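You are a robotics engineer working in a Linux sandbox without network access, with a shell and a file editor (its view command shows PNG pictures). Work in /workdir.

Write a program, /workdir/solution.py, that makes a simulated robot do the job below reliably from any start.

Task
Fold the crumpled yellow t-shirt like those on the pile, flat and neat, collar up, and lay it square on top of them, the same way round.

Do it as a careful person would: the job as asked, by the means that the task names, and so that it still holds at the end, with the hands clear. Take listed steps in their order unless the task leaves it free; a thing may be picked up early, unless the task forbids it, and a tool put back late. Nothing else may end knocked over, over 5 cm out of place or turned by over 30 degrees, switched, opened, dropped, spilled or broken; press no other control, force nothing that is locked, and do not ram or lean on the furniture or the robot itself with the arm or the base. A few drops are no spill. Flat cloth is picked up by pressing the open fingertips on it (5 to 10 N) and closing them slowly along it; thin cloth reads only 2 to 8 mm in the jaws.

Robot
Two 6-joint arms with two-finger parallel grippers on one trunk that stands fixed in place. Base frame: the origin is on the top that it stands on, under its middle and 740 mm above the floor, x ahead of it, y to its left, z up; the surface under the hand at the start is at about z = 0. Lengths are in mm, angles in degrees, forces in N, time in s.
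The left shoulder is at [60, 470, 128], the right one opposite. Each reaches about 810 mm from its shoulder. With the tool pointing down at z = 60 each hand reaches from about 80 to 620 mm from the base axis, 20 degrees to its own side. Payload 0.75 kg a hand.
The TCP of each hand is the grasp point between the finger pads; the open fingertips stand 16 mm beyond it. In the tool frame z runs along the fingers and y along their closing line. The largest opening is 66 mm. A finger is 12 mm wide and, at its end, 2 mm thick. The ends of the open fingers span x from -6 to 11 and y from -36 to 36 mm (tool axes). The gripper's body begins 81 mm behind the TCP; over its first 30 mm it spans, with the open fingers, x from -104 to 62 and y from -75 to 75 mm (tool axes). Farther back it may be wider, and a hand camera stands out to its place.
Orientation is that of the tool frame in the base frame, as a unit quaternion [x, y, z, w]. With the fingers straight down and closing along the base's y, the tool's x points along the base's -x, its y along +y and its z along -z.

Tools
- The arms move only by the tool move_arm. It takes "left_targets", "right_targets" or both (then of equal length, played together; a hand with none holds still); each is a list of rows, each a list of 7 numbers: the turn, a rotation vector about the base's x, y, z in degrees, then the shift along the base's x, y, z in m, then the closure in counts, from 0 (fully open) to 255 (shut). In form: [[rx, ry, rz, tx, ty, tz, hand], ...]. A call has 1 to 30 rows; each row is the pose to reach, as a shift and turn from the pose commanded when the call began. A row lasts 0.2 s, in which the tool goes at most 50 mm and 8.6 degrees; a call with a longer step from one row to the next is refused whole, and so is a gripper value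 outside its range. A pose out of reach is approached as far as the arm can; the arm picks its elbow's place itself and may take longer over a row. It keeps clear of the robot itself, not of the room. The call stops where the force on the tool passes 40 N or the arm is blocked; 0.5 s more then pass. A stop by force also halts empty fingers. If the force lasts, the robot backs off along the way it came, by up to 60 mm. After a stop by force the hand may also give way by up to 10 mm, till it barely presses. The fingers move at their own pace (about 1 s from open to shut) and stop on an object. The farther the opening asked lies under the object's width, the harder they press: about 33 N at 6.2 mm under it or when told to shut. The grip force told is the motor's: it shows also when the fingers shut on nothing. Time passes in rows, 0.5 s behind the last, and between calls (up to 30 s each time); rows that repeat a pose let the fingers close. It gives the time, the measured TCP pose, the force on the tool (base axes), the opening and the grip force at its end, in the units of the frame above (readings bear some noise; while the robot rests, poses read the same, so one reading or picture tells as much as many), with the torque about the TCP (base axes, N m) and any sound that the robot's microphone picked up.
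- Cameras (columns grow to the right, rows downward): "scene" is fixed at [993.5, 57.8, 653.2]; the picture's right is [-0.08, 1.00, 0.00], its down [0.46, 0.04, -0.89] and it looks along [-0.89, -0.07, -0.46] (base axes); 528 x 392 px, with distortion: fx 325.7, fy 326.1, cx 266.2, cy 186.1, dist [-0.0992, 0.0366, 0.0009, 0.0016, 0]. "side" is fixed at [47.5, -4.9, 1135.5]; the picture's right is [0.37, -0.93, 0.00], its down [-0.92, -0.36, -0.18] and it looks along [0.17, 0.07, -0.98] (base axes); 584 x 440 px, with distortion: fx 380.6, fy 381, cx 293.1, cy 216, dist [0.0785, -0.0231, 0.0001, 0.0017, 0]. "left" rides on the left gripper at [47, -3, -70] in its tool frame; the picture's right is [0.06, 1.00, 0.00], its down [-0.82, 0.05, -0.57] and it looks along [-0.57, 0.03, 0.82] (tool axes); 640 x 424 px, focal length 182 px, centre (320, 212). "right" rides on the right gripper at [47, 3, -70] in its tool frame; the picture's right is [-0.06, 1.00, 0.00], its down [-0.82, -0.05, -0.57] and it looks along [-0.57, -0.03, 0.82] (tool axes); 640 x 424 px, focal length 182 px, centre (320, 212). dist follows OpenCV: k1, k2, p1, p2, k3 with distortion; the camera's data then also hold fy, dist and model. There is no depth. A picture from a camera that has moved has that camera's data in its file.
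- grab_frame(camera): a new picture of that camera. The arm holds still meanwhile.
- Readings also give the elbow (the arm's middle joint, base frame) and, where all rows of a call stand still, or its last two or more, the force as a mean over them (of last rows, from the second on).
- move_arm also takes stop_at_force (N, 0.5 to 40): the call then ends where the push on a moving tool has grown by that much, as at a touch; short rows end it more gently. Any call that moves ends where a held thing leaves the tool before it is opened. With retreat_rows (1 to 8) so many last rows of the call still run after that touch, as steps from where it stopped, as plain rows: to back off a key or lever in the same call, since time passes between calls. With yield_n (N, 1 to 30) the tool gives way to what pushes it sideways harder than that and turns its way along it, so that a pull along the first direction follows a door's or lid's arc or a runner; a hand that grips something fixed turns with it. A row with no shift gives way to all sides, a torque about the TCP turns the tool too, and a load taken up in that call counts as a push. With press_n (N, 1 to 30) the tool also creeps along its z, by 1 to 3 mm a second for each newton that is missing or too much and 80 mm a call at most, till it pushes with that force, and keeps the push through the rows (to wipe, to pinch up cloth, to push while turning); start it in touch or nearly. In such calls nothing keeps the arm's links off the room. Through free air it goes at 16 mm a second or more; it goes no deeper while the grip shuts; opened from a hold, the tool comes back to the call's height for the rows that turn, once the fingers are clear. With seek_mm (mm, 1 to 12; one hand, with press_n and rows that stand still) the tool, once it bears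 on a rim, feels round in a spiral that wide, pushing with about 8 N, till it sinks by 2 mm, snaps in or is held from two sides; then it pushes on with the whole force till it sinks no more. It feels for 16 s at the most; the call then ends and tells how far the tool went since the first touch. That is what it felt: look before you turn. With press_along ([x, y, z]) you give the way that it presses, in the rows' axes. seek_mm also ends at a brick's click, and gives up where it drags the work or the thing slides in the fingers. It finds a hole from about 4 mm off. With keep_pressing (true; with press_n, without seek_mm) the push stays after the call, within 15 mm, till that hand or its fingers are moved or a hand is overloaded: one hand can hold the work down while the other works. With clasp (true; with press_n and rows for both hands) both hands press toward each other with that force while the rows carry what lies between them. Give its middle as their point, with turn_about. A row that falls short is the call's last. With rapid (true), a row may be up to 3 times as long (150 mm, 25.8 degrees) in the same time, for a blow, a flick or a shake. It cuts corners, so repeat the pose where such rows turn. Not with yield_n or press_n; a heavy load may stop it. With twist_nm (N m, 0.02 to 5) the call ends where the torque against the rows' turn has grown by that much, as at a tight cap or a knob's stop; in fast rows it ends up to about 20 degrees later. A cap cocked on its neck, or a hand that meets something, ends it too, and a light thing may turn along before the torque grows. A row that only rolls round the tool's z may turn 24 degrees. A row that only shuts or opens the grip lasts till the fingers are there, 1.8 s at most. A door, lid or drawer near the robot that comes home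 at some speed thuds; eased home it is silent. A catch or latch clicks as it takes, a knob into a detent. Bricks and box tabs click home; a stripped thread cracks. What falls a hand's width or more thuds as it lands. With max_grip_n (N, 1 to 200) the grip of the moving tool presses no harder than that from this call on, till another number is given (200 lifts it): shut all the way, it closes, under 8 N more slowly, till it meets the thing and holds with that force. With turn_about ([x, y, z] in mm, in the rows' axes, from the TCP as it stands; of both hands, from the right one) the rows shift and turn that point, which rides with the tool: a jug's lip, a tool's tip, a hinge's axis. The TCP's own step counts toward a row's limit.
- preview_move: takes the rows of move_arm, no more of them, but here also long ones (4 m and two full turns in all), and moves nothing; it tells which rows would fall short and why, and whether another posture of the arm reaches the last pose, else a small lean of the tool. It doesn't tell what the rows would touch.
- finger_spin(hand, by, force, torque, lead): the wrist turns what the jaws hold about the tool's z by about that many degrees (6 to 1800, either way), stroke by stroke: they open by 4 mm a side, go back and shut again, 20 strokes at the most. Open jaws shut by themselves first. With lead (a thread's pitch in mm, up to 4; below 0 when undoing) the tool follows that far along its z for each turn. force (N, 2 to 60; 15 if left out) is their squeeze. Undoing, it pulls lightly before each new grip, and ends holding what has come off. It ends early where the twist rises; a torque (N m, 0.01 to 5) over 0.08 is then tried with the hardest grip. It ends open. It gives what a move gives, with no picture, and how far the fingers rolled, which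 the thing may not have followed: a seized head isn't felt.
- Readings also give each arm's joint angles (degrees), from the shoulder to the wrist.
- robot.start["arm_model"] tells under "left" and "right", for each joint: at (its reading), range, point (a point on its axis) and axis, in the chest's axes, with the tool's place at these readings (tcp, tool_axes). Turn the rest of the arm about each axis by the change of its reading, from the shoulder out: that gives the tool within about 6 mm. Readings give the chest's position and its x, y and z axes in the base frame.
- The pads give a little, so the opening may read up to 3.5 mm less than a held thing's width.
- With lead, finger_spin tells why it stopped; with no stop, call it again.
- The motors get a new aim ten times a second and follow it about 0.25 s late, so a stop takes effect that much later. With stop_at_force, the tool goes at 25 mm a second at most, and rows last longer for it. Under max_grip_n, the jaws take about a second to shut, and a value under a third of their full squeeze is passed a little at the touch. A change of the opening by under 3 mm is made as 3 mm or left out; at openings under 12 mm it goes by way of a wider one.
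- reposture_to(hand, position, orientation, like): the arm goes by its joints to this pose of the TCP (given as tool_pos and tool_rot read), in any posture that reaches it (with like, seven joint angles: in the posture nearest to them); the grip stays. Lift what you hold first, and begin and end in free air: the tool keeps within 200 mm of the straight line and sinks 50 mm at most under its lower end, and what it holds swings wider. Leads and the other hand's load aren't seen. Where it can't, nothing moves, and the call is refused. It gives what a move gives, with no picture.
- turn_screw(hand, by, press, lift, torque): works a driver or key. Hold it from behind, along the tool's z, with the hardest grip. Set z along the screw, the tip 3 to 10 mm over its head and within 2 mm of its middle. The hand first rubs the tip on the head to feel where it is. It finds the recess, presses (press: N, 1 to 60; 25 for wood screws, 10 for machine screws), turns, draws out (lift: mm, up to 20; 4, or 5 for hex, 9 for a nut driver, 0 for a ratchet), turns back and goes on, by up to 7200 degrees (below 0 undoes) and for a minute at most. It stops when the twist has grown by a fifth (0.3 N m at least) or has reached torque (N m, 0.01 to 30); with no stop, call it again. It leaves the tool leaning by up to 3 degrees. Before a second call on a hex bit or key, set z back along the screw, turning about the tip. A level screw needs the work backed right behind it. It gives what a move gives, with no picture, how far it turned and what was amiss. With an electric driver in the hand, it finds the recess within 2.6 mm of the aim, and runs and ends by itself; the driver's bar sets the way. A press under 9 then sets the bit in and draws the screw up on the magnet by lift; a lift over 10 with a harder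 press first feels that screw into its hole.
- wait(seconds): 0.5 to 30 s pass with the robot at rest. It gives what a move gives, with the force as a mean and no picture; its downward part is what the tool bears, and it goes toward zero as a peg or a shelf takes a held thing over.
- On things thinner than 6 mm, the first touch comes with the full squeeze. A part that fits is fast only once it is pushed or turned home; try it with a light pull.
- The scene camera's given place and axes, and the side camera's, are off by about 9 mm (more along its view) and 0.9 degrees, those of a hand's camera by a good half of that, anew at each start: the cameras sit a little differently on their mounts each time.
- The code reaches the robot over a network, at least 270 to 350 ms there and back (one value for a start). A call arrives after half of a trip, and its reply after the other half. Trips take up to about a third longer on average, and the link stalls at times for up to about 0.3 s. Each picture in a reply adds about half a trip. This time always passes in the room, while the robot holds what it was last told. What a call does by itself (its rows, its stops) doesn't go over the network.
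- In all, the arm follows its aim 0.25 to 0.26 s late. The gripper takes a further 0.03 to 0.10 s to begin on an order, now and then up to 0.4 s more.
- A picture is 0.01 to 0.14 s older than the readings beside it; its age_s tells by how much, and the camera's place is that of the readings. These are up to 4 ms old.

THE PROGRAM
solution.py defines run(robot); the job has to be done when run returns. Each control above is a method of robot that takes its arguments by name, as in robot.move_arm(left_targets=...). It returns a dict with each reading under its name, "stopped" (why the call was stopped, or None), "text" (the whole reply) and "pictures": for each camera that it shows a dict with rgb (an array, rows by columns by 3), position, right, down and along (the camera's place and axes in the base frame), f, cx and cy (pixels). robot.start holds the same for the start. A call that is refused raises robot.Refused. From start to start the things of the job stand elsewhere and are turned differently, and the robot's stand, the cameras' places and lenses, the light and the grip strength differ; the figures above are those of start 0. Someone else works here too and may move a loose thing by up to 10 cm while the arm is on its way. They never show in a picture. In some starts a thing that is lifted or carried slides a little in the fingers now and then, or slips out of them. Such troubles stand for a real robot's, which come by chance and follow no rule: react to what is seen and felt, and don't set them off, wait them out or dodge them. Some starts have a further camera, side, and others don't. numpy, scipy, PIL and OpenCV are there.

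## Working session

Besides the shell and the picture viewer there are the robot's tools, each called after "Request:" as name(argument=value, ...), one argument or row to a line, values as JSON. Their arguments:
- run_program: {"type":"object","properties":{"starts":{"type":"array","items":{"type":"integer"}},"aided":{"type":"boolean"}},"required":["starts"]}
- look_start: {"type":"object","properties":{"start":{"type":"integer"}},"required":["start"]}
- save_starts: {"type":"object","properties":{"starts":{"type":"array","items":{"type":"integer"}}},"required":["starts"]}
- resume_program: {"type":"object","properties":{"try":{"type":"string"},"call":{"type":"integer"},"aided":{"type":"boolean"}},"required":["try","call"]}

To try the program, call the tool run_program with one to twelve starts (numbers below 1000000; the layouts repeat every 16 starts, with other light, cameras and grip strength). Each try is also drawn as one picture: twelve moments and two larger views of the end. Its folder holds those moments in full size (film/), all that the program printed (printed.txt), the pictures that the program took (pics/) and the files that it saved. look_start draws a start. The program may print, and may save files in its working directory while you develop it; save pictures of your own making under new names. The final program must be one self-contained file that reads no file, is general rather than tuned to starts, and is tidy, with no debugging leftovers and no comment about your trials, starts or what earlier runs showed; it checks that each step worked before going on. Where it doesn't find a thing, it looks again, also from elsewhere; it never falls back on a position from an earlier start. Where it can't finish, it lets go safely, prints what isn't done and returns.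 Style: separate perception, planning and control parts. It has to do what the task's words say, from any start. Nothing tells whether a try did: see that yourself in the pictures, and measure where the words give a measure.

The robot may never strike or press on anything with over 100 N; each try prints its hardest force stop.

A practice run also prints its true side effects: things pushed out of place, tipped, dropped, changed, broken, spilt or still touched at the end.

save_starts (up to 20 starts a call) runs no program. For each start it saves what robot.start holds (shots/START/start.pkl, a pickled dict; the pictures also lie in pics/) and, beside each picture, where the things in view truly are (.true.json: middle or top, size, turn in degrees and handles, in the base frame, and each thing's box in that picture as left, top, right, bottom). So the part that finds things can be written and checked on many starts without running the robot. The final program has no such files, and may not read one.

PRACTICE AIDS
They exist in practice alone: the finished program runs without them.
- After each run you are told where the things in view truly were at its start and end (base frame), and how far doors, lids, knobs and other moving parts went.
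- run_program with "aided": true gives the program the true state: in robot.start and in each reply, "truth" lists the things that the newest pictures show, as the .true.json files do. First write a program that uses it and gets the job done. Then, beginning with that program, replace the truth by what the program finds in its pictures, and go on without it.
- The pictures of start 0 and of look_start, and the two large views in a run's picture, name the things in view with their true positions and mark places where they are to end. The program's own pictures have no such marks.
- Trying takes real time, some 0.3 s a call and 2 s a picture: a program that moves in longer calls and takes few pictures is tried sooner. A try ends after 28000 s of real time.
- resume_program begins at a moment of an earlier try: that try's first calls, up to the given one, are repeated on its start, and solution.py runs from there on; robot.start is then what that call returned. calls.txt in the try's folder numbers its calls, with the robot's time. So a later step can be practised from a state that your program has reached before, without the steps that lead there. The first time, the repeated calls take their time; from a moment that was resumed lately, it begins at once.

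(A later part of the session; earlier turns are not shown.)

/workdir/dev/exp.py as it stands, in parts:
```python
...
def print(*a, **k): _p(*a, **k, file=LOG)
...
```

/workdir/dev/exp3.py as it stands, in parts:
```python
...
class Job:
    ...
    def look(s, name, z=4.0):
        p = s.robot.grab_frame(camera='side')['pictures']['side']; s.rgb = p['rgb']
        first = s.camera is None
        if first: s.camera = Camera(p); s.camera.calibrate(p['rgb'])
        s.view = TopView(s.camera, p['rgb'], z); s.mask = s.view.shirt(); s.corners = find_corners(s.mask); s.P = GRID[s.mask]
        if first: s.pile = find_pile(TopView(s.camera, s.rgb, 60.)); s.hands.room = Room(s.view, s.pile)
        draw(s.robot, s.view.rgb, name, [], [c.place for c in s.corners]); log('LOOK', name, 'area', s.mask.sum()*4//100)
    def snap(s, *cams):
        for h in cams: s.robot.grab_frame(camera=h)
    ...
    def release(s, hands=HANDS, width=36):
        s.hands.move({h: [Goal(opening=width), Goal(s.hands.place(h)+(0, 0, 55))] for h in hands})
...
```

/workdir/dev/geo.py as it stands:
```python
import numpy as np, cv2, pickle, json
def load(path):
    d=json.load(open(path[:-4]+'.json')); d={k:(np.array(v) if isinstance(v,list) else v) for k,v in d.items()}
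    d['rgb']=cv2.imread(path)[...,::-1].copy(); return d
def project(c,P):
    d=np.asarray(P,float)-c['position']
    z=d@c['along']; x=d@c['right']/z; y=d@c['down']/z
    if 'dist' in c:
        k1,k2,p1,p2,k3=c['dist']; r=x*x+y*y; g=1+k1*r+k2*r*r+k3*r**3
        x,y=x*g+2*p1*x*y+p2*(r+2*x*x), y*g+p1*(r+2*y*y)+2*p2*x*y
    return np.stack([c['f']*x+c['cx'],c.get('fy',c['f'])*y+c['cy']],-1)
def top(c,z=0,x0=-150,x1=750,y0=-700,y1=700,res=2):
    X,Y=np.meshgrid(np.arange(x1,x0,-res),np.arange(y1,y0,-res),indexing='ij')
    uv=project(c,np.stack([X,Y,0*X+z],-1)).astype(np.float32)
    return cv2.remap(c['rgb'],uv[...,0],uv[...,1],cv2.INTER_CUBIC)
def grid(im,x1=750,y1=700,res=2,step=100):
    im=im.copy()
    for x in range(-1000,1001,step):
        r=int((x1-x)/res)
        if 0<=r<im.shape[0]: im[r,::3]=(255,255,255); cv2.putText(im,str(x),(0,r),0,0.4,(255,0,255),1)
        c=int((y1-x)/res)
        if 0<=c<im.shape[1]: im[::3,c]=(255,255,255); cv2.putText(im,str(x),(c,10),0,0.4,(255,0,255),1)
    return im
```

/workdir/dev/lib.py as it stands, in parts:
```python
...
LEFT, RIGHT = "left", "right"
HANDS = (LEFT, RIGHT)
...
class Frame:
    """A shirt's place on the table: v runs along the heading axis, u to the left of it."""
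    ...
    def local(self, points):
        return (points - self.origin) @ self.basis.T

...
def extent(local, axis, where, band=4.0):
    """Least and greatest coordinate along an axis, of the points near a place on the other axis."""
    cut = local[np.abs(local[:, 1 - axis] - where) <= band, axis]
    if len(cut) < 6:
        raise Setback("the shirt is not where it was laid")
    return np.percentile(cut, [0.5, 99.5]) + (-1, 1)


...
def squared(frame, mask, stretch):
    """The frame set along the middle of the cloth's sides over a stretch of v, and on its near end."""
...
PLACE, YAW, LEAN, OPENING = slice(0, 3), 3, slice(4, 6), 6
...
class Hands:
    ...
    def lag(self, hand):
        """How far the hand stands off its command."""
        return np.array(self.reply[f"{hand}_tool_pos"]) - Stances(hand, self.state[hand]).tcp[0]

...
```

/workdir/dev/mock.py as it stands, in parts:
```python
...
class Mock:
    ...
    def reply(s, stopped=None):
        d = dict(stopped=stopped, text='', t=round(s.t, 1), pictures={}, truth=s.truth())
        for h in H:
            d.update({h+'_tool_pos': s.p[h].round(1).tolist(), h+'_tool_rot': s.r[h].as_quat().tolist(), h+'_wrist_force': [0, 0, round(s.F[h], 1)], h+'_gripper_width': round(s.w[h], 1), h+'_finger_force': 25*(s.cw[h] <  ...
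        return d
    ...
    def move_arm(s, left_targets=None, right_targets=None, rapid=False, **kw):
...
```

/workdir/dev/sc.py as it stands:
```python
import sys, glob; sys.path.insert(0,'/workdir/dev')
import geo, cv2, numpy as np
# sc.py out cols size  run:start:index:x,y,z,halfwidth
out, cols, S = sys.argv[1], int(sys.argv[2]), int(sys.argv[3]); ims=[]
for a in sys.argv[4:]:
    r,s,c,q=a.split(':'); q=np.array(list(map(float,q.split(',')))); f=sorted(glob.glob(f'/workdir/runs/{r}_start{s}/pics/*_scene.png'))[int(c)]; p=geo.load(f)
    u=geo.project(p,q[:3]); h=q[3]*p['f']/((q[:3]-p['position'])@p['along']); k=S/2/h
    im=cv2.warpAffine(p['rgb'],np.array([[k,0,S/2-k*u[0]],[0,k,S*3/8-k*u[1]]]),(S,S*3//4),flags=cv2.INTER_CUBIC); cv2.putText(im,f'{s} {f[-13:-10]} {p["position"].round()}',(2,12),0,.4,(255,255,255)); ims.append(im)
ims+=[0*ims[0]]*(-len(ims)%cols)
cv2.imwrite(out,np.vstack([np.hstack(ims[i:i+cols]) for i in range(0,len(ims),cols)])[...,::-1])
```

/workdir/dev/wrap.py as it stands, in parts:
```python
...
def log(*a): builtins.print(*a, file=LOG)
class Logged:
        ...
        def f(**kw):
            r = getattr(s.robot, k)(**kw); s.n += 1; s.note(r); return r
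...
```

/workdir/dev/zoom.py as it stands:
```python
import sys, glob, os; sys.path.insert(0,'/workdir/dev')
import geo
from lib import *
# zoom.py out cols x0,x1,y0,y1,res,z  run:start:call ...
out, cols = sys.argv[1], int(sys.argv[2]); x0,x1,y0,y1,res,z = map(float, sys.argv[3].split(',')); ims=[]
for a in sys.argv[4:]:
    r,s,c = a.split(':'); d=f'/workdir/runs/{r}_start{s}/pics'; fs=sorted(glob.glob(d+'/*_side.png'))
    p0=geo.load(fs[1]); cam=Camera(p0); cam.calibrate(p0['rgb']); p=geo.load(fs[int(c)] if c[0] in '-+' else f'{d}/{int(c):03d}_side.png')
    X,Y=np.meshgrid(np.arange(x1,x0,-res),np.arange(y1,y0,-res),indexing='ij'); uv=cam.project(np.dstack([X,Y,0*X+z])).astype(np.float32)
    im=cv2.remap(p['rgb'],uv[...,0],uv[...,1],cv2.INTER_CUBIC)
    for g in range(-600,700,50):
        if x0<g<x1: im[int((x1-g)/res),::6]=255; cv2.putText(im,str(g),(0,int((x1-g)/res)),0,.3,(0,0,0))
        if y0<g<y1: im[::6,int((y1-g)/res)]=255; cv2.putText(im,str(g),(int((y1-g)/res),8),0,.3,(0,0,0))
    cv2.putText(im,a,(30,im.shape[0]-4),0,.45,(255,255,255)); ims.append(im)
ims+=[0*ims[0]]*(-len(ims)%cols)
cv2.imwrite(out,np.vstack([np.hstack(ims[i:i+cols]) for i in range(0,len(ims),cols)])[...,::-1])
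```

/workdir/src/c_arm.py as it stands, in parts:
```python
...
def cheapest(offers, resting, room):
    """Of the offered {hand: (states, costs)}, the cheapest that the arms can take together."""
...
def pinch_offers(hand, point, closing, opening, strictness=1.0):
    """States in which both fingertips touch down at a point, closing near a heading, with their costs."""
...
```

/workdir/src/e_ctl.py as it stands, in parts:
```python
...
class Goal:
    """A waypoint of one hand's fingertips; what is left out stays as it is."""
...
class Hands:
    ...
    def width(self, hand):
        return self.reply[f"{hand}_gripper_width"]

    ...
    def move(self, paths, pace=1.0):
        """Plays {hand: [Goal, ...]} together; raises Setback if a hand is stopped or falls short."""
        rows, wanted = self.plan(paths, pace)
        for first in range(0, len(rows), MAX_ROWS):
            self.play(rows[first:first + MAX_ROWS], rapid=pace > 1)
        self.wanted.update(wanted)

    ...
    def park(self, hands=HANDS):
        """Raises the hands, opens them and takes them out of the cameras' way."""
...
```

View /workdir/view/a.png

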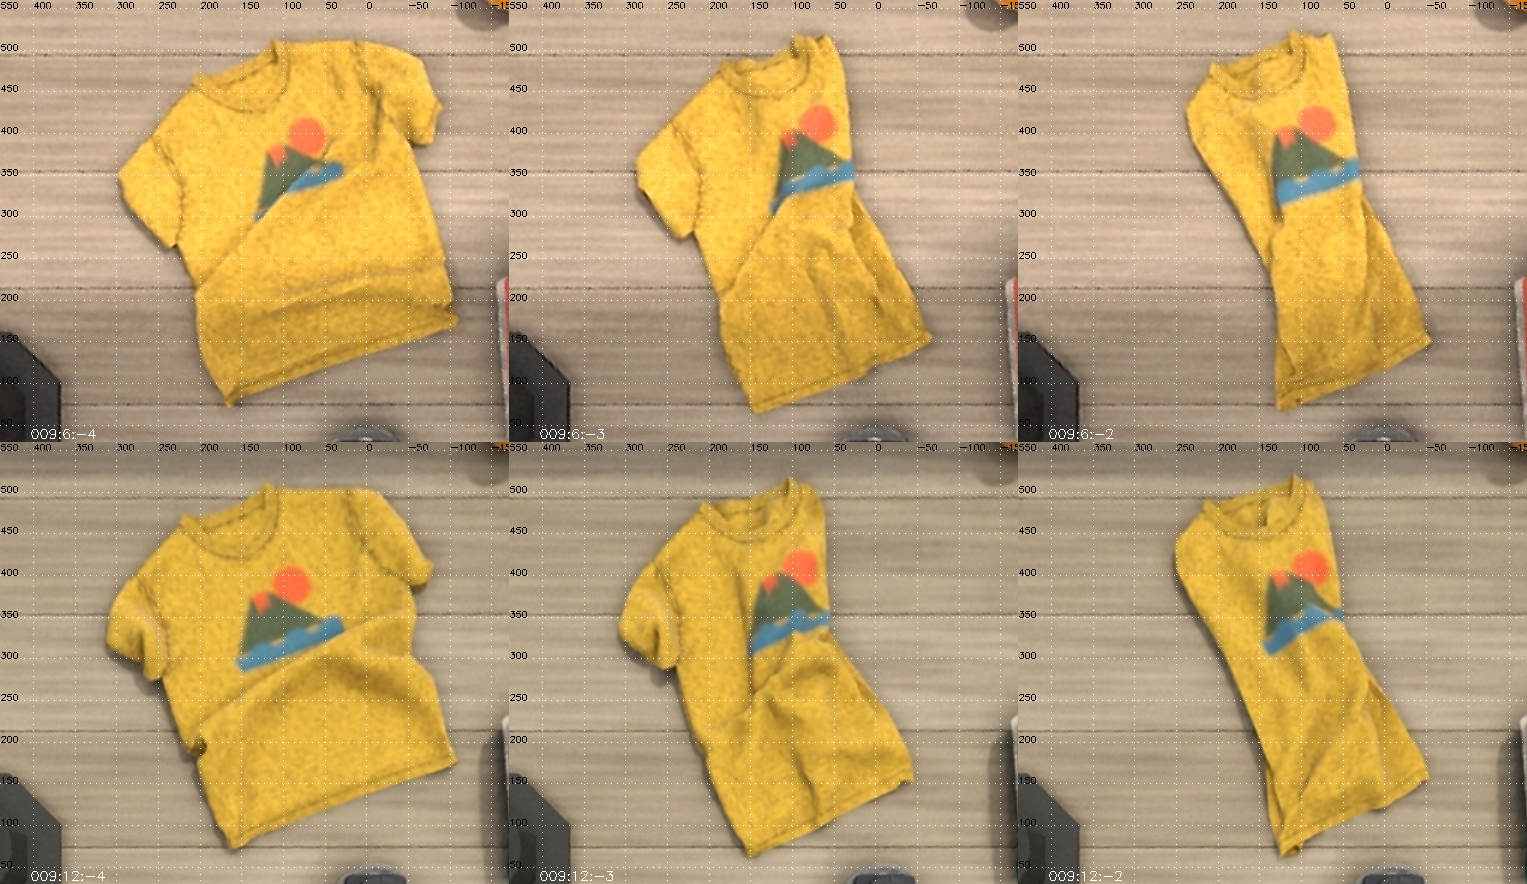

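View /workdir/view/b.png

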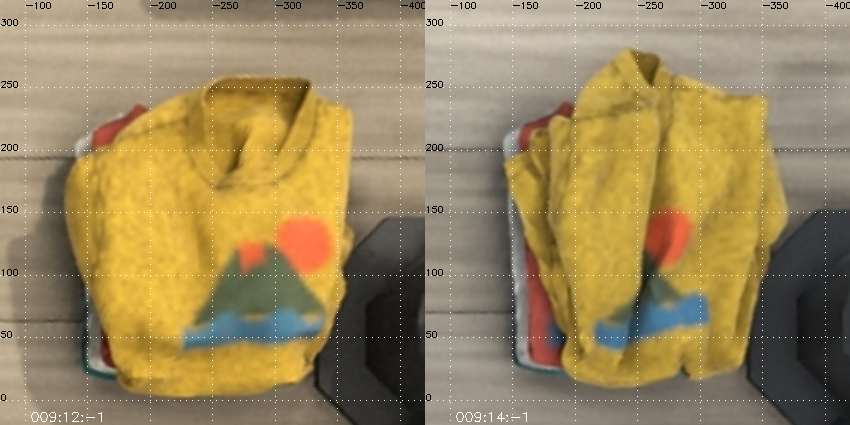

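View /workdir/view/c.png

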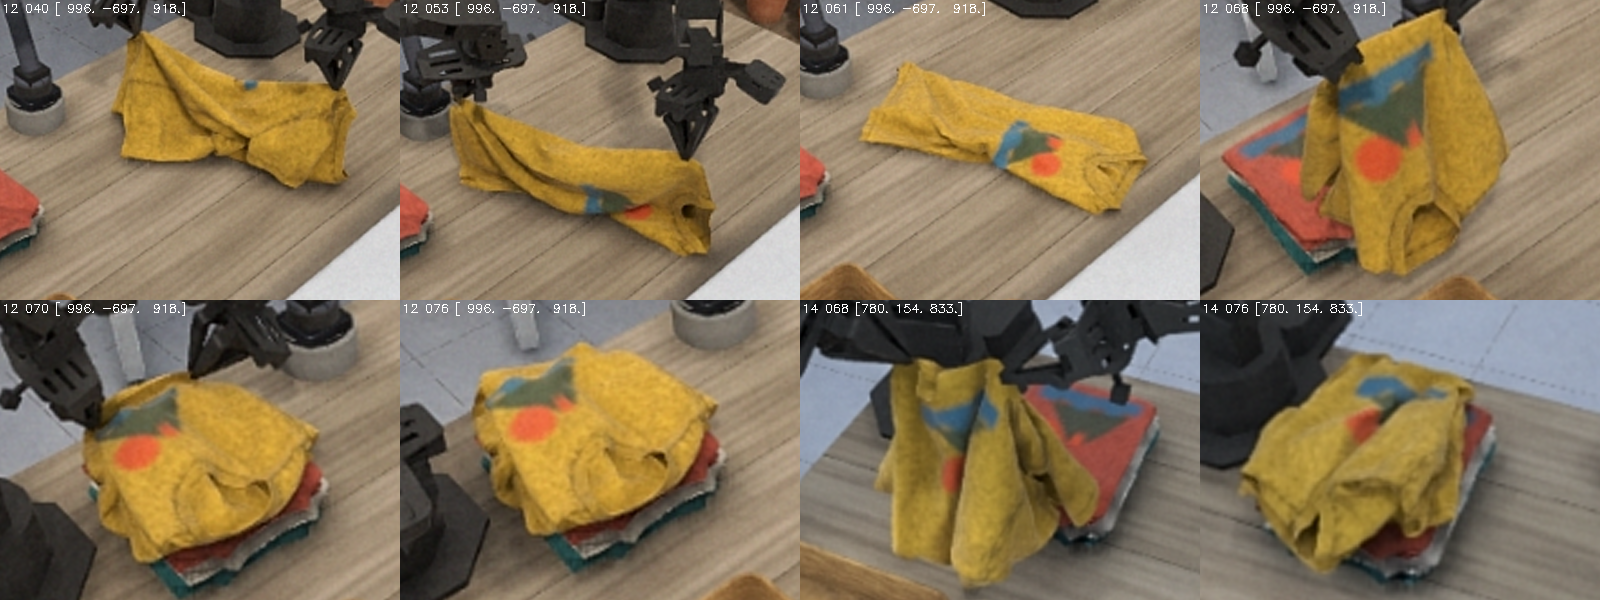

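```bash
cd /workdir; cat > dev/stages.py <<'E'
import sys,re,ast,numpy as np
np.set_printoptions(precision=0, suppress=True, linewidth=220)
for a in sys.argv[1:]:
    r,s=a.split(':'); L=open(f'/workdir/runs/{r}_start{s}/log.txt').read().split('\n'); print('==',a); fr=None; rows=[]
    for i,l in enumerate(L):
        m=re.search(r'pic (\[\[.*?\]\]) (\[.*?\]) (\S+) (\S+)',l)
        if m: rows.append((L[i+1].split()[1],np.array(ast.literal_eval(m.group(1))+[ast.literal_eval(m.group(2))]),m.group(4)))
        m=re.match(r'(FLAT|STRIP) \[\s*(\S+)\s+(\S+)\s*\] (\S+)',l)
        if m: rows[-1]+=((np.array([float(m.group(2)),float(m.group(3))]),np.radians(float(m.group(4)))),)
    for row in rows:
        if len(row)>3: fr=row[3]
        if row[0]=='pile': fr=(np.array([135,-251.]),0)
        if fr is None: continue
        B=np.array([[-np.sin(fr[1]),np.cos(fr[1])],[np.cos(fr[1]),np.sin(fr[1])]]); print(f'{row[0]:6}',*[f'{n}{np.r_[B@(p[:2]-fr[0]),p[2]]}' for n,p in zip(['H1','H2','S1','S2','N'],row[1])],'top',row[2])
E
python3 dev/stages.py 009:6 009:8 009:11 009:12 009:14; grep -A6 'ACT carry' runs/008_start[01]/log.txt | grep PINCH | cut -c1-170; tail -n 22 runs/009_start15/log.txt | head -12 | cut -c1-220; grep -B2 -A1 SETBACK runs/009_start15/log.txt | cut -c1-250; grep -h stretch runs/009_start{6,8,12}/log.txt
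```

```text
== 009:6
hem    H1[147. -15.   4.] H2[-147.    4.    7.] S1[-166.  293.    1.] S2[157. 244.   1.] N[ 19. 374.   2.] top 30.0
right  H1[129. -29.   2.] H2[-28.   4.  12.] S1[-23. 325.   1.] S2[157. 246.   1.] N[ -1. 375.   2.] top 36.0
strip  H1[89. -7.  2.] H2[-14.  17.   8.] S1[-39. 344.   1.] S2[-17. 322.  22.] N[ -9. 407.   4.] top 41.0
end    H1[85. -4.  2.] H2[-22.  20.   9.] S1[-44. 335.   1.] S2[-21. 313.  22.] N[-18. 398.   2.] top 37.0
== 009:8
hem    H1[149.  -3.   2.] H2[-148.    0.    2.] S1[-144.  283.    1.] S2[178. 253.   1.] N[ 20. 375.   2.] top 42.0
right  H1[142. -29.   2.] H2[-29.  -8.   2.] S1[-16. 331.   1.] S2[180. 253.   1.] N[  3. 376.   2.] top 42.0
strip  H1[104. -16.   5.] H2[-33.  21.   1.] S1[-26. 360.   1.] S2[-20. 327.  19.] N[  2. 414.   2.] top 34.0
end    H1[ 96. -13.   4.] H2[-37.  29.   2.] S1[-29. 354.   1.] S2[-21. 318.  17.] N[ -4. 405.   3.] top 30.0
== 009:11
hem    H1[150.   4.   2.] H2[-140.   12.    2.] S1[-159.  278.    1.] S2[131. 260.   1.] N[ 20. 364.   6.] top 46.0
right  H1[141. -11.   2.] H2[-34.  -3.   2.] S1[-39. 325.   1.] S2[126. 263.   1.] N[  3. 371.   2.] top 40.0
strip  H1[62. -2.  2.] H2[ 1. 15.  2.] S1[-31. 339.   1.] S2[ 21. 341.   1.] N[ 10. 397.   2.] top 55.0
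pile   H1[383. 155.  17.] H2[281. 228.   7.] S1[207. 251.   1.] S2[317. 199.   7.] N[373. 248.   3.] top 56.0
== 009:12
hem    H1[146.  -5.   2.] H2[-133.    4.    2.] S1[-132.  262.    1.] S2[172. 271.   6.] N[ 12. 379.   2.] top 43.0
right  H1[140. -19.   2.] H2[-6.  8.  2.] S1[  4. 323.   1.] S2[169. 275.   1.] N[ -1. 385.   2.] top 47.0
strip  H1[ 83. -18.   2.] H2[-38.  16.  14.] S1[-13. 335.   1.] S2[ -5. 326.   6.] N[-19. 407.   2.] top 42.0
pile   H1[82. 68. 64.] H2[-67.   8.  67.] S1[-105.   65.   50.] S2[61. 48. 73.] N[-20. 121.  82.] top 113.0
== 009:14
hem    H1[163.   0.   3.] H2[-125.    7.    1.] S1[-156.  276.    1.] S2[153. 255.   1.] N[ 15. 381.   2.] top 47.0
right  H1[150. -13.   4.] H2[-39.  12.   2.] S1[-20. 334.   3.] S2[153. 255.   1.] N[  5. 380.   5.] top 42.0
strip  H1[39. -7.  2.] H2[-21.  29.   3.] S1[-22. 352.   1.] S2[ 60. 312.   1.] N[ 11. 407.   2.] top 42.0
pile   H1[70. 77. 65.] H2[-94.  38.  58.] S1[-119.   76.   41.] S2[82. 82. 68.] N[ 10. 147.  77.] top 129.0
runs/008_start0/log.txt-PINCH left [509. 113.] dev -3 lean [ 4. -2.] width 44 held 3.2 at [500. 113.   3.]
runs/008_start0/log.txt-PINCH right [453. -62.] dev 3 lean [ 0. -0.] width 44 held 2.4 at [451. -60.  13.]
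runs/008_start1/log.txt-PINCH left [508.  87.] dev -3 lean [  2. -13.] width 44 held 4.2 at [501.  81.   6.]
runs/008_start1/log.txt-PINCH right [444. -76.] dev 5 lean [ 0. 12.] width 44 held 3.8 at [446. -65.   6.]
  #16 t=42.3 real=31 cpu=0.1 | l [491. 360.  70.] F[-0.  0. -4.] w35.9 | r [187.  -6.  90.] F[ 2.  2. -4.] w35.9 
  #17 t=44.8 real=5 cpu=0.1 | l [305. 540. 235.] F[6. 1. 2.] w65.9 | r [ 300. -540.  241.] F[-3.  0. -3.] w65.9 
  #18 pic [[195, 281, 2], [182, -3, 2], [508, -99, 4], [488, 373, 5]] [459.0, 133.0, 2.0] 0.76 43.0
LOOK setback area 1166
ACT hang [181. 274.] 0.35
  #19 t=47.7 real=6 cpu=0.2 | l [188. 269.  43.] F[2. 0. 2.] w30.0 
  #20 t=54.5 real=76 cpu=0.0 | l [187. 272.  42.] F[ 0. -0. -5.] w3.0 
PINCH left [188. 270.] dev -3 lean [ 0. -0.] width 30 held 3.0 at [185. 274.  26.]
  #21 t=58.0 real=37 cpu=0.1 | l [364.   2. 579.] F[ 0. -0.  2.] w3.0 
  #22 t=62.7 real=48 cpu=0.1 | l [330. 498.  45.] F[ 1. -1.  2.] w3.0 
  #23 pic [[319, 503, 16], [345, 277, 8], [351, 5, 10], [348, 265, 1]] [376.0, 105.0, 2.0] 0.43 46.0
LOOK line area 640
  #15 t=40.0 real=32 cpu=0.0 | r [186.  -8.  37.] F[-0.  2. -4.] w0.0 
PINCH right [186.  -5.] dev 8 lean [0. 0.] width 34 held 0.0 at [184.  -9.  21.]
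SETBACK empty
  #16 t=42.3 real=31 cpu=0.1 | l [491. 360.  70.] F[-0.  0. -4.] w35.9 | r [187.  -6.  90.] F[ 2.  2. -4.] w35.9 
  stretch 463 lag [ 1. -1. -2.] [ 4.  5. -5.] lean [ 5. -5.] [ 0. 10.]
  stretch 273 lag [ 4. -2. -7.] [  2.   3. -10.] lean [ 30. -15.] [60. 60.]
  stretch 497 lag [ 1. -2. -1.] [ 4.  5. -3.] lean [10.  0.] [ 0. 10.]
  stretch 441 lag [ 3. -3. -1.] [ 4.  7. -8.] lean [ 5. -5.] [ 0. 10.]
  stretch 283 lag [ 7. -4. -8.] [ 2.  2. -9.] lean [ 30. -10.] [60. 60.]
  stretch 491 lag [ 5. -3.  3.] [-1.  4. -4.] lean [ 5. -5.] [ 0. 10.]
  stretch 447 lag [-1.  0.  4.] [ 2.  8. -8.] lean [ 5. -5.] [ 0. 10.]
  stretch 275 lag [ 4. -2. -5.] [ 5.  3. -9.] lean [ 25. -20.] [60. 60.]
```

```bash
cd /workdir; sed -n '/STRIP/,$p' runs/008_start1/log.txt | sed 's/array//g' | cut -c1-190; ls runs/008_start1/pics | grep png | tail -22 | tr '\n' ' '; python3 dev/sc.py view/c.png 4 400 008:1:1:330,90,0,260 008:1:2:420,50,0,200 008:1:3:270,-120,200,200 008:1:4:35,-250,170,200 008:1:5:135,-250,70,200 008:0:2:420,50,0,200 008:0:3:270,-120,200,200 008:0:5:135,-250,70,200; python3 dev/zoom.py view/a.png 4 100,570,-120,350,1.2,8 008:1:-6 008:1:-5 008:1:-3 008:1:-2
```

```text
STRIP [507. -15.] 153 [([-93.,  97.]), ([-98.,  95.]), ([-87.,  89.]), ([-73.,  72.]), ([-60.,  61.])] 431.0
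ACT half high {'left': np.float64(424.31031821033764), 'right': np.float64(403.89961920383325)}
  #62 t=142.4 real=7 cpu=0.4 | l [169. 219.  46.] F[-0. -1.  4.] w39.9 | r [135. 112.  41.] F[0. 0. 2.] w39.5 
  #63 t=149.4 real=90 cpu=0.0 | l [168. 218.  28.] F[ 2. -2. -4.] w3.4 | r [140. 107.  16.] F[ 1.  1. -1.] w3.0 
PINCH left [166. 211.] dev 7 lean [-11. -30.] width 40 held 3.4 at [166. 212.   8.]
PINCH right [141. 118.] dev 1 lean [16. 32.] width 40 held 3.0 at [143. 113.  -4.]
  #64 t=153.6 real=73 cpu=0.1 | l [489.  53.  41.] F[-9.  6.  2.] w3.4 | r [441. -46.  45.] F[-0.  1.  2.] w2.7 
  arc end (([490.,  45.,  26.]), ([-3.,  2., -4.]), ([-11., -30.])) (([447., -39.,  26.]), ([-3., -1., -1.]), ([16., 32.]))
  #67 t=156.5 real=32 cpu=0.0 | l [490.  54.  73.] F[ 1. -2. -4.] w36.5 | r [440. -48.  80.] F[ 0.  0. -4.] w35.7 
  #70 t=160.4 real=7 cpu=0.1 | l [305. 538. 233.] F[5. 3. 2.] w66.1 | r [ 305. -536.  234.] F[-1.  0. -4.] w66.1 
  #71 pic [[471, -47, 10], [507, 40, 13], [366, 35, 14], [389, -13, 17]] [465.0, 30.0, 42.0] 0.27 51.0
LOOK half area 380
PILE [ 132. -251.] 1.170244932559773 [179. 218.]
PACKET [409.  38.] -26 [200. 200.] 0.95
ACT carry {'left': np.float64(99.17941209013894), 'right': np.float64(99.65010994712462)} {'left': np.float64(89.63547080434837), 'right': np.float64(101.93782999123478)}
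  #73 t=164.3 real=4 cpu=0.2 | l [509.  86.  42.] F[1. 0. 2.] w44.1 | r [446. -81.  46.] F[0. 1. 2.] w44.1 
  #74 t=167.0 real=26 cpu=0.0 | l [502.  83.  23.] F[-3.  3.  0.] w4.2 | r [448. -69.  22.] F[-2. -2. -2.] w3.8 
PINCH left [508.  87.] dev -3 lean [  2. -13.] width 44 held 4.2 at [501.  81.   6.]
PINCH right [444. -76.] dev 5 lean [ 0. 12.] width 44 held 3.8 at [446. -65.   6.]
  #77 t=171.6 real=58 cpu=0.1 | l [263. -40. 321.] F[-3.  8. -5.] w4.2 | r [ 278. -193.  322.] F[4. 4. 4.] w3.8 
  #79 t=175.0 real=35 cpu=0.1 | l [  36. -169.  260.] F[-1. -1.  2.] w3.8 | r [  36. -330.  272.] F[-0.  2.  3.] w3.8 
  over pile (([-1.,  0., -3.]), ([-13., -43.])) (([-0., -0.,  6.]), ([ 0., 12.]))
  #81 t=178.0 real=33 cpu=0.1 | l [ 202. -166.   91.] F[ 0. -1.  1.] w3.8 | r [ 205. -327.   99.] F[-0.  0.  2.] w3.8 
  laid (([ 199., -177.,   78.]), ([ 1.,  3., -1.]), ([  2., -28.])) (([ 202., -323.,   78.]), ([-0., -1.,  5.]), ([ 0., 12.]))
  #84 t=180.4 real=22 cpu=0.0 | l [ 203. -166.  127.] F[ 0. -2. -2.] w35.7 | r [ 204. -327.  150.] F[ 1.  0. -2.] w35.7 
  #85 t=183.4 real=11 cpu=0.1 | l [302. 538. 236.] F[-4. -0. -4.] w65.7 | r [ 301. -537.  236.] F[-4.  2. -3.] w66.1 
  #86 pic [[224, -299, 72], [209, -204, 85], [95, -115, 63], [96, -144, 37]] [187.0, -136.0, 2.0] 0.26 117.0
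LOOK pile area 372
RESULT [37. 10.] -14 [235. 207.] 0.76
057_side.png 062_left.png 066_left.png 068_side.png 073_left.png 075_left.png 078_side.png 079_scene.png 084_left.png 085_right.png 087_left.png 088_right.png 091_side.png 092_scene.png 095_left.png 096_right.png 099_scene.png 101_scene.png 103_left.png 104_right.png 107_side.png 108_scene.png 
```

View /workdir/view/c.png

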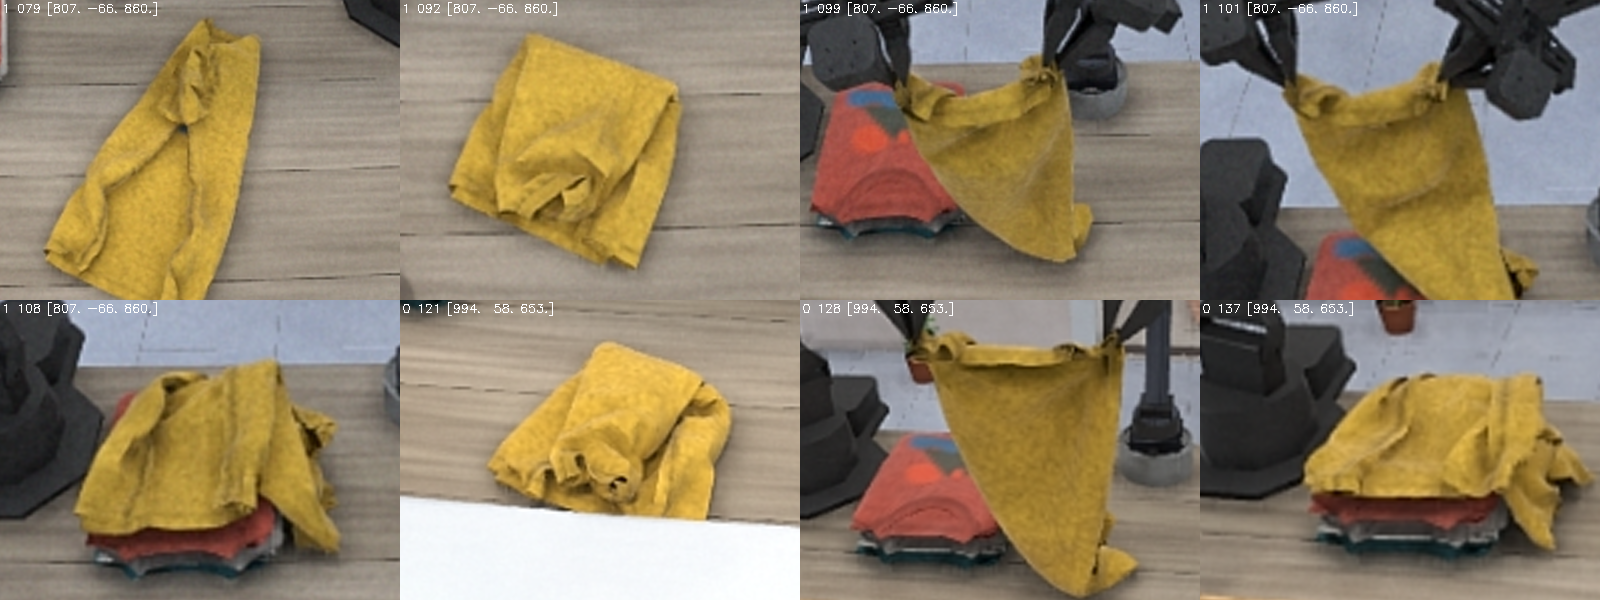

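View /workdir/view/a.png

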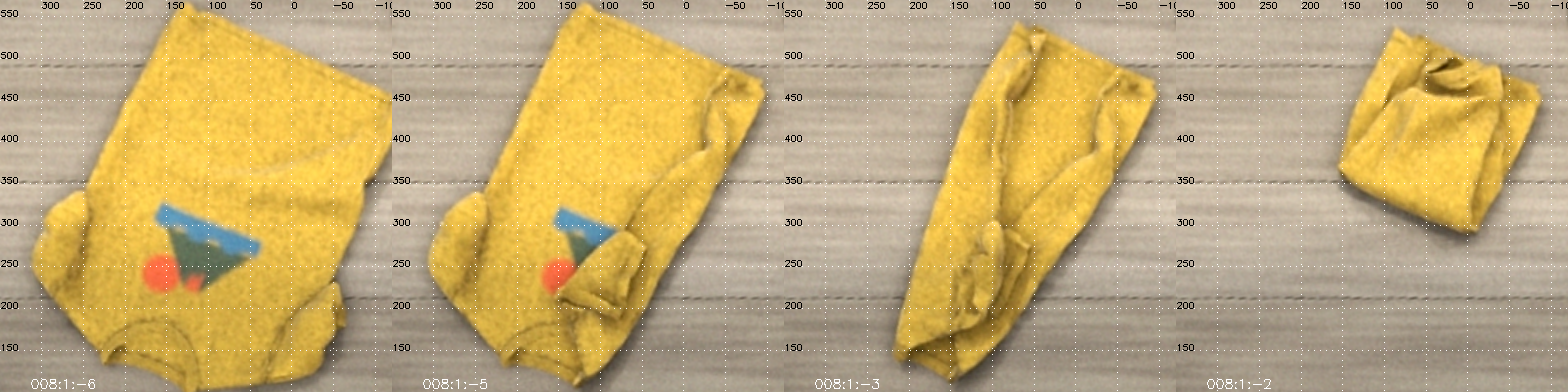

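```bash
cd /workdir; for f in runs/008_start{0,1,3,7,8,11}/log.txt runs/007_start{4,6,7,9,10,11}/log.txt; do echo -n "$f: "; grep -A1 ' pic ' $f | grep -v '^--' | paste - - | awk '{for(i=1;i<=NF;i++) if($i=="LOOK") printf "%s %s(%s) ", $(i+1), $(i-1), $(i-2); } END {print ""}'; done; cat runs/009_start12/calls.txt | head -70 | cut -c1-60 | paste - - - | column -t -s$'\t'; cat runs/009_start12/pics/076_scene.true.json 2>/dev/null | head -c 1200
```

```text
runs/008_start0/log.txt: heap 65.0(0.22) line 44.0(0.39) draped 49.0(0.52) apex 44.0(0.36) apex 45.0(0.6) line 50.0(0.35) line 58.0(0.39) draped 53.0(0.61) apex 50.0(0.69) hem 38.0(0.88) right 33.0(0.63) lsleeve 65.0(0.43) strip 50.0(0.4) half 52.0(0.26) pile 111.0(0.28) 
runs/008_start1/log.txt: heap 65.0(0.22) line 63.0(0.27) line 45.0(0.4) draped 36.0(0.58) apex 36.0(0.7) hem 40.0(0.88) right 41.0(0.69) lsleeve 49.0(0.5) strip 49.0(0.47) half 51.0(0.27) pile 117.0(0.26) 
runs/008_start3/log.txt: heap 65.0(0.22) line 47.0(0.4) draped 38.0(0.61) apex 35.0(0.72) setback 26.0(0.73) setback 26.0(0.73) setback 26.0(0.73) end 26.0(0.73) 
runs/008_start7/log.txt: heap 65.0(0.22) line 49.0(0.44) draped 35.0(0.66) apex 36.0(0.74) setback 26.0(0.75) setback 26.0(0.75) setback 26.0(0.75) setback 26.0(0.75) setback 26.0(0.75) setback 26.0(0.75) 
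runs/008_start8/log.txt: heap 65.0(0.22) line 43.0(0.39) draped 52.0(0.61) apex 41.0(0.73) setback 28.0(0.73) end 28.0(0.73) 
runs/008_start11/log.txt: heap 65.0(0.22) line 60.0(0.4) draped 35.0(0.7) hem 31.0(0.92) rhem 31.0(0.88) right 38.0(0.67) end 38.0(0.67) 
runs/007_start4/log.txt: heap 65.0(0.22) line 47.0(0.34) line 54.0(0.47) draped 34.0(0.58) apex 30.0(0.7) setback 35.0(0.72) setback 35.0(0.72) setback 35.0(0.72) setback 35.0(0.72) setback 35.0(0.72) 
runs/007_start6/log.txt: heap 65.0(0.22) line 46.0(0.39) draped 32.0(0.55) apex 30.0(0.74) hem 34.0(0.86) side 44.0(0.59) side 47.0(0.4) end 45.0(0.4) 
runs/007_start7/log.txt: heap 65.0(0.22) line 44.0(0.36) draped 28.0(0.53) apex 26.0(0.75) hem 27.0(0.83) side 32.0(0.64) side 31.0(0.47) end 41.0(0.47) 
runs/007_start9/log.txt: heap 65.0(0.22) line 42.0(0.41) draped 36.0(0.65) hem 44.0(0.62) 
runs/007_start10/log.txt: heap 65.0(0.22) line 45.0(0.35) line 40.0(0.42) draped 34.0(0.62) apex 33.0(0.68) setback 29.0(0.71) hem 38.0(0.9) side 44.0(0.65) side 45.0(0.41) end 45.0(0.41) 
runs/007_start11/log.txt: heap 65.0(0.22) line 44.0(0.38) draped 39.0(0.6) apex 33.0(0.69) hem 33.0(0.89) side 31.0(0.7) side 29.0(0.51) half 40.0(0.34) pile 115.0(0.26) bash: column: command not found
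```

```bash
cd /workdir; sed -n '44,50p' runs/009_start12/calls.txt | cut -c1-200; cat > dev/exp4.py <<'E'
import sys; sys.path.insert(0, '/workdir/dev')
from exp3 import *
def run(robot):
    s = Job(Logged(robot)); H = s.hands; s.look('strip', 8)
    fr = squared(BED, s.mask, (40, 370)); uv = fr.local(s.P); L = np.percentile(uv[:, 1], 99.8)
    vc = L-220; e = extent(uv, 0, vc); us = {RIGHT: e[0]+30, LEFT: e[1]-30}; width = 54
    spec = {h: (fr.at(us[h], vc), fr.axis) for h in HANDS}
    G = cheapest({h: pinch_offers(h, np.r_[p, 25], a, width, 2) for h, (p, a) in spec.items()}, {}, H.room)
    H.move({h: [Goal((*g[:2], 85), g[YAW], g[LEAN], width), Goal((*g[:2], 22), rows=2)] for h, g in G.items()}, pace=2)
    def tell(n): log(n, *[(H.lag(h), H.reply[h+'_wrist_force'], H.width(h)) for h in HANDS])
    tell('hover'); H.move({h: [Goal((*g[:2], 2), rows=2), Goal(), Goal()] for h, g in G.items()}); tell('z2')
    c = 255*(1-width/66); still = lambda c: [0, 0, 0, 0, 0, 0, c]
    H.reply = s.robot.move_arm(left_targets=[still(c)]*4, right_targets=[still(c)]*4, press_n=7, press_along=[0, 0, -1]); tell('pressed'); log(H.reply['text']); s.snap(LEFT, RIGHT)
    rows = [still(k) for k in np.linspace(c, 255, 9)[1:]]+[still(255)]
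    H.reply = s.robot.move_arm(left_targets=rows, right_targets=rows, press_n=7, press_along=[0, 0, -1]); tell('shut'); log(H.reply['text'])
    for h in HANDS: H.state[h][OPENING] = H.wanted[h][OPENING] = 0
    s.snap(LEFT, RIGHT)
    at = lambda f, h, v, z: (*f.at(us[h], v), z)
    H.move({h: [Goal(at(fr, h, vc, 60))] for h in HANDS}); tell('up'); log(H.reply['text'])
    pf = Frame((300, 60), fr.axis); top = 0
    H.move({h: [Goal(at(fr, h, vc, 240)), Goal(at(pf, h, 160, top+240))] for h in HANDS}); s.snap('scene'); tell('hang')
    H.move({h: [Goal(at(pf, h, 150, top+195)), Goal(at(pf, h, 85, top+180)), Goal(at(pf, h, -92, top+40)), Goal(at(pf, h, -110, top+14))] for h in HANDS}); s.snap('scene')
    s.release(width=30); H.park(); s.look('pile', top+13); s.snap('scene')
E
cp dev/exp4.py solution.py
```

```text
44 122.1 s move_arm
45 125.8 s move_arm
46 126.1 s grab_frame
47 126.7 s grab_frame
48 130.2 s move_arm
49 137.2 s move_arm
50 137.5 s grab_frame
```

Request:
resume_program(
  try="009_start12",
  call=46,
  aided=true,
)

```text
start 12: the program ran to its end; ended at 160 s after 18 calls; force stops 0; side effects: none; picture: runs/010_start12/film.png
truly, at the start (base frame, mm): yellow t-shirt middle [122.0, 145.0, 22.0], its own corners (two of the hem, then the upper outer ends) [[72.0, 121.0, 3.0], [126.0, 151.0, 2.0], [156.0, 83.0, 1.0], [76.0, 259.0, 2.0]], the middle of its top edge [167.0, 181.0, 2.0], 22% lying open; flat washing basket middle [485.0, -390.0, 38.0], turned 0.0 degrees; folded red t-shirt middle [135.0, -251.0, 52.0], turned -90.0 degrees; folded white t-shirt middle [143.0, -245.0, 31.0], turned -89.0 degrees; orange middle [575.0, -170.0, 35.0], turned -90.0 degrees; folded teal t-shirt middle [135.0, -253.0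, 10.0], turned -91.0 degrees; mug middle [565.0, 590.0, 48.0], turned 110.0 degrees
truly, at the end (base frame, mm): yellow t-shirt middle [275.0, 49.0, 16.0], its own corners (two of the hem, then the upper outer ends) [[334.0, 156.0, 10.0], [336.0, 31.0, 6.0], [355.0, 32.0, 1.0], [317.0, 128.0, 14.0]], the middle of its top edge [402.0, 72.0, 2.0], 29% lying open; flat washing basket middle [485.0, -390.0, 38.0], turned 0.0 degrees; mug middle [565.0, 590.0, 48.0], turned 110.0 degrees; folded red t-shirt middle [135.0, -251.0, 52.0], turned -90.0 degrees; folded white t-shirt middle [143.0, -245.0, 31.0], turned -89.0 degrees; folded teal t-shirt middle [135.0, -253.0, 10.0], turned -91.0 degrees
```

```bash
cd /workdir; d=$(ls -td runs/* | head -1); echo $d; sed 's/array//g' $d/log.txt | cut -c1-900
```

```text
runs/010_start12
  #1 pic [[66, 105, 2], [141, 4, 14], [429, 142, 1], [418, 146, 6]] [499.0, 162.0, 2.0] 0.48 42.0
LOOK strip area 702
  #2 t=130.6 real=7 cpu=1.1 | l [268. 152.  50.] F[ 1. -0.  2.] w54.1 | r [308.  50.  44.] F[0. 2. 4.] w54.5 
hover (([ 2., -3.,  9.]), [0.7, -0.3, 1.9], 54.1) (([ 4., -4.,  2.]), [0.1, 1.5, 3.6], 54.5)
  #3 t=132.3 real=14 cpu=0.1 | l [265. 156.  27.] F[-3.  3.  2.] w54.1 | r [308.  53.  28.] F[ 1. -1.  6.] w54.5 
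z2 (([-2.,  2.,  4.]), [-2.9, 2.7, 2.1], 54.1) (([ 4., -2.,  7.]), [0.9, -0.7, 5.8], 54.5)
  #4 t=134.0 real=14 cpu=0.0 | l [267. 152.  23.] F[-2.  4. 11.] w53.8 | r [308.  53.  28.] F[-1. -2.  9.] w54.5 
pressed (([-1., -2., -0.]), [-2.1, 4.4, 10.8], 53.8) (([ 4., -1.,  6.]), [-0.7, -1.6, 8.6], 54.5)
t: 134.0
left_tool_pos: [266.6, 152.2, 23.0]
left_tool_rot: [0.539, 0.782, -0.207, 0.234]
left_wrist_force: [-2.1, 4.4, 10.8]
left_mean force: [-2.74, 3.21, 5.78]
left_torque: [0.09, -0.09, -0.13]
left_gripper_width: 53.8
left_finger_force: 0.1
left_joint angles: [48.7, 5.2, 0.0, 137.1, 74.7, 16.5, -90.0]
left_elbow: [117.0, 405.1, 421.1]
right_tool_pos: [308.1, 53.3, 27.7]
right_tool_rot: [0.758, -0.57, -0.257, -0.188]
right_wrist_force: [-0.7, -1.6, 8.6]
right_mean force: [0.61, -0.77, 7.64]
right_torque: [-0.16, 0.19, 0.14]
right_gripper_width: 54.5
right_finger_force: 0.1
right_joint angles: [55.2, 38.0, 0.0, 79.9, 41.7, 45.2, -76.6]
right_elbow: [192.1, -280.1, 327.7]
left joints allow a turn about the tool's z of: [80.0, -260.0]
right joints allow a turn about the tool's z of: [250.0, -90.0]
chest position: [-0.1, 0.0, 128.1]
chest axes: [[1.0, 0.0, 0.0002], [0.0, 1.0, 0.0001], [-0.0002, -0.0001, 1.0]]
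  #7 t=143.5 real=84 cpu=0.0 | l [271. 152.  22.] F[-1.  2.  8.] w4.6 | r [306.  56.  28.] F[-2. -3.  9.] w7.6 
shut (([ 4., -2., -1.]), [-0.7, 1.5, 8.3], 4.6) (([2., 1., 6.]), [-1.9, -2.9, 9.4], 7.6)
t: 143.5
left_tool_pos: [271.1, 152.5, 22.3]
left_tool_rot: [0.536, 0.784, -0.206, 0.235]
left_wrist_force: [-0.7, 1.5, 8.3]
left_mean force: [-0.73, 1.83, 8.41]
left_torque: [-0.01, -0.1, 0.15]
left_gripper_width: 4.6
left_finger_force: 33.1
left_joint angles: [48.2, 5.6, 0.0, 136.7, 74.6, 16.4, -89.9]
left_elbow: [119.1, 404.1, 421.1]
right_tool_pos: [305.8, 55.6, 27.6]
right_tool_rot: [0.762, -0.564, -0.257, -0.19]
right_wrist_force: [-1.9, -2.9, 9.4]
right_mean force: [-1.43, -1.96, 8.84]
right_torque: [0.03, -0.05, -0.02]
right_gripper_width: 7.6
right_finger_force: 12.2
right_joint angles: [55.6, 38.1, 0.0, 80.0, 42.0, 44.9, -77.4]
right_elbow: [191.3, -278.8, 327.1]
left joints allow a turn about the tool's z of: [80.0, -260.0]
right joints allow a turn about the tool's z of: [250.0, -90.0]
chest position: [-0.1, 0.0, 128.1]
chest axes: [[1.0, 0.0, 0.0002], [0.0, 1.0, 0.0001], [-0.0002, -0.0001, 1.0]]
  #10 t=145.9 real=14 cpu=0.0 | l [264. 156.  66.] F[-0. -0. -3.] w4.3 | r [303.  50.  56.] F[ 0.  2. -4.] w7.3 
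up (([ -2.,   2., -14.]), [-0.4, -0.5, -3.0], 4.3) (([ -1.,  -5., -24.]), [0.3, 1.8, -4.0], 7.3)
t: 145.9
left_tool_pos: [263.6, 156.4, 65.7]
left_tool_rot: [0.533, 0.788, -0.179, 0.252]
left_wrist_force: [-0.4, -0.5, -3.0]
left_torque: [-0.06, -0.21, 0.08]
left_gripper_width: 4.3
left_finger_force: 32.5
left_joint angles: [51.6, -3.6, 0.0, 136.4, 39.7, 16.2, -51.9]
left_elbow: [85.1, 437.9, 430.9]
right_tool_pos: [302.9, 50.0, 55.6]
right_tool_rot: [0.764, -0.57, -0.253, -0.165]
right_wrist_force: [0.3, 1.8, -4.0]
right_torque: [0.09, -0.03, -0.08]
right_gripper_width: 7.3
right_finger_force: 11.3
right_joint angles: [55.6, 35.7, 0.0, 77.4, 37.0, 51.1, -70.7]
right_elbow: [186.1, -286.0, 336.9]
left joints allow a turn about the tool's z of: [120.0, -230.0]
right joints allow a turn about the tool's z of: [240.0, -100.0]
chest position: [-0.1, 0.0, 128.1]
chest axes: [[1.0, 0.0, 0.0], [0.0, 1.0, 0.0], [0.0, 0.0, 1.0]]
  #11 t=148.4 real=26 cpu=0.1 | l [428. 170. 248.] F[-5.  2. -3.] w4.3 | r [467.  65. 249.] F[-5. -4. -2.] w6.9 
hang (([ -0.,  -0., -11.]), [-5.0, 2.2, -3.0], 4.3) (([ 6., -2., -9.]), [-4.6, -4.2, -1.5], 6.9)
  #13 t=152.3 real=35 cpu=0.1 | l [182.  74.  33.] F[-0. -1.  2.] w4.3 | r [220. -28.  33.] F[4. 4. 4.] w7.3 
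  #15 t=155.6 real=24 cpu=0.0 | l [178.  75.  74.] F[-0.  0. -4.] w30.4 | r [216. -33.  73.] F[ 1.  0. -4.] w30.0 
  #16 t=158.7 real=4 cpu=0.2 | l [304. 534. 230.] F[-4. -1. -4.] w66.0 | r [ 301. -541.  231.] F[-2.  1. -3.] w65.7 
  #17 pic [[334, 156, 10], [336, 31, 6], [355, 32, 1], [317, 128, 14]] [402.0, 72.0, 2.0] 0.29 46.0
LOOK pile area 415
```

```bash
cd /workdir; ls runs/010_start12/pics | grep png | tr '\n' ' '; python3 dev/sc.py view/c.png 3 500 010:12:-3:450,120,140,200 010:12:-2:290,50,20,200 010:12:-1:290,50,20,200; python3 dev/zoom.py view/a.png 1 130,450,-120,220,0.8,13 010:12:-1; python3 - <<'E'
import cv2,glob,numpy as np
fs=sorted(glob.glob('/workdir/runs/010_start12/pics/*_left.png'))[-2:]+sorted(glob.glob('/workdir/runs/010_start12/pics/*_right.png'))[-2:]
a=np.hstack([cv2.resize(cv2.imread(f)[90:330,160:480],(375,281)) for f in fs]); c=cv2.imread('/workdir/view/c.png'); b=cv2.imread('/workdir/view/a.png'); b=cv2.resize(b,(400,375))
cv2.imwrite('/workdir/view/c.png',np.vstack([np.hstack([c,b]),np.hstack([a,np.zeros((281,400,3),np.uint8)])]))
E
```

```text
062_side.png 063_side.png 068_left.png 069_right.png 072_left.png 073_right.png 076_scene.png 078_scene.png 081_side.png 082_scene.png 
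```

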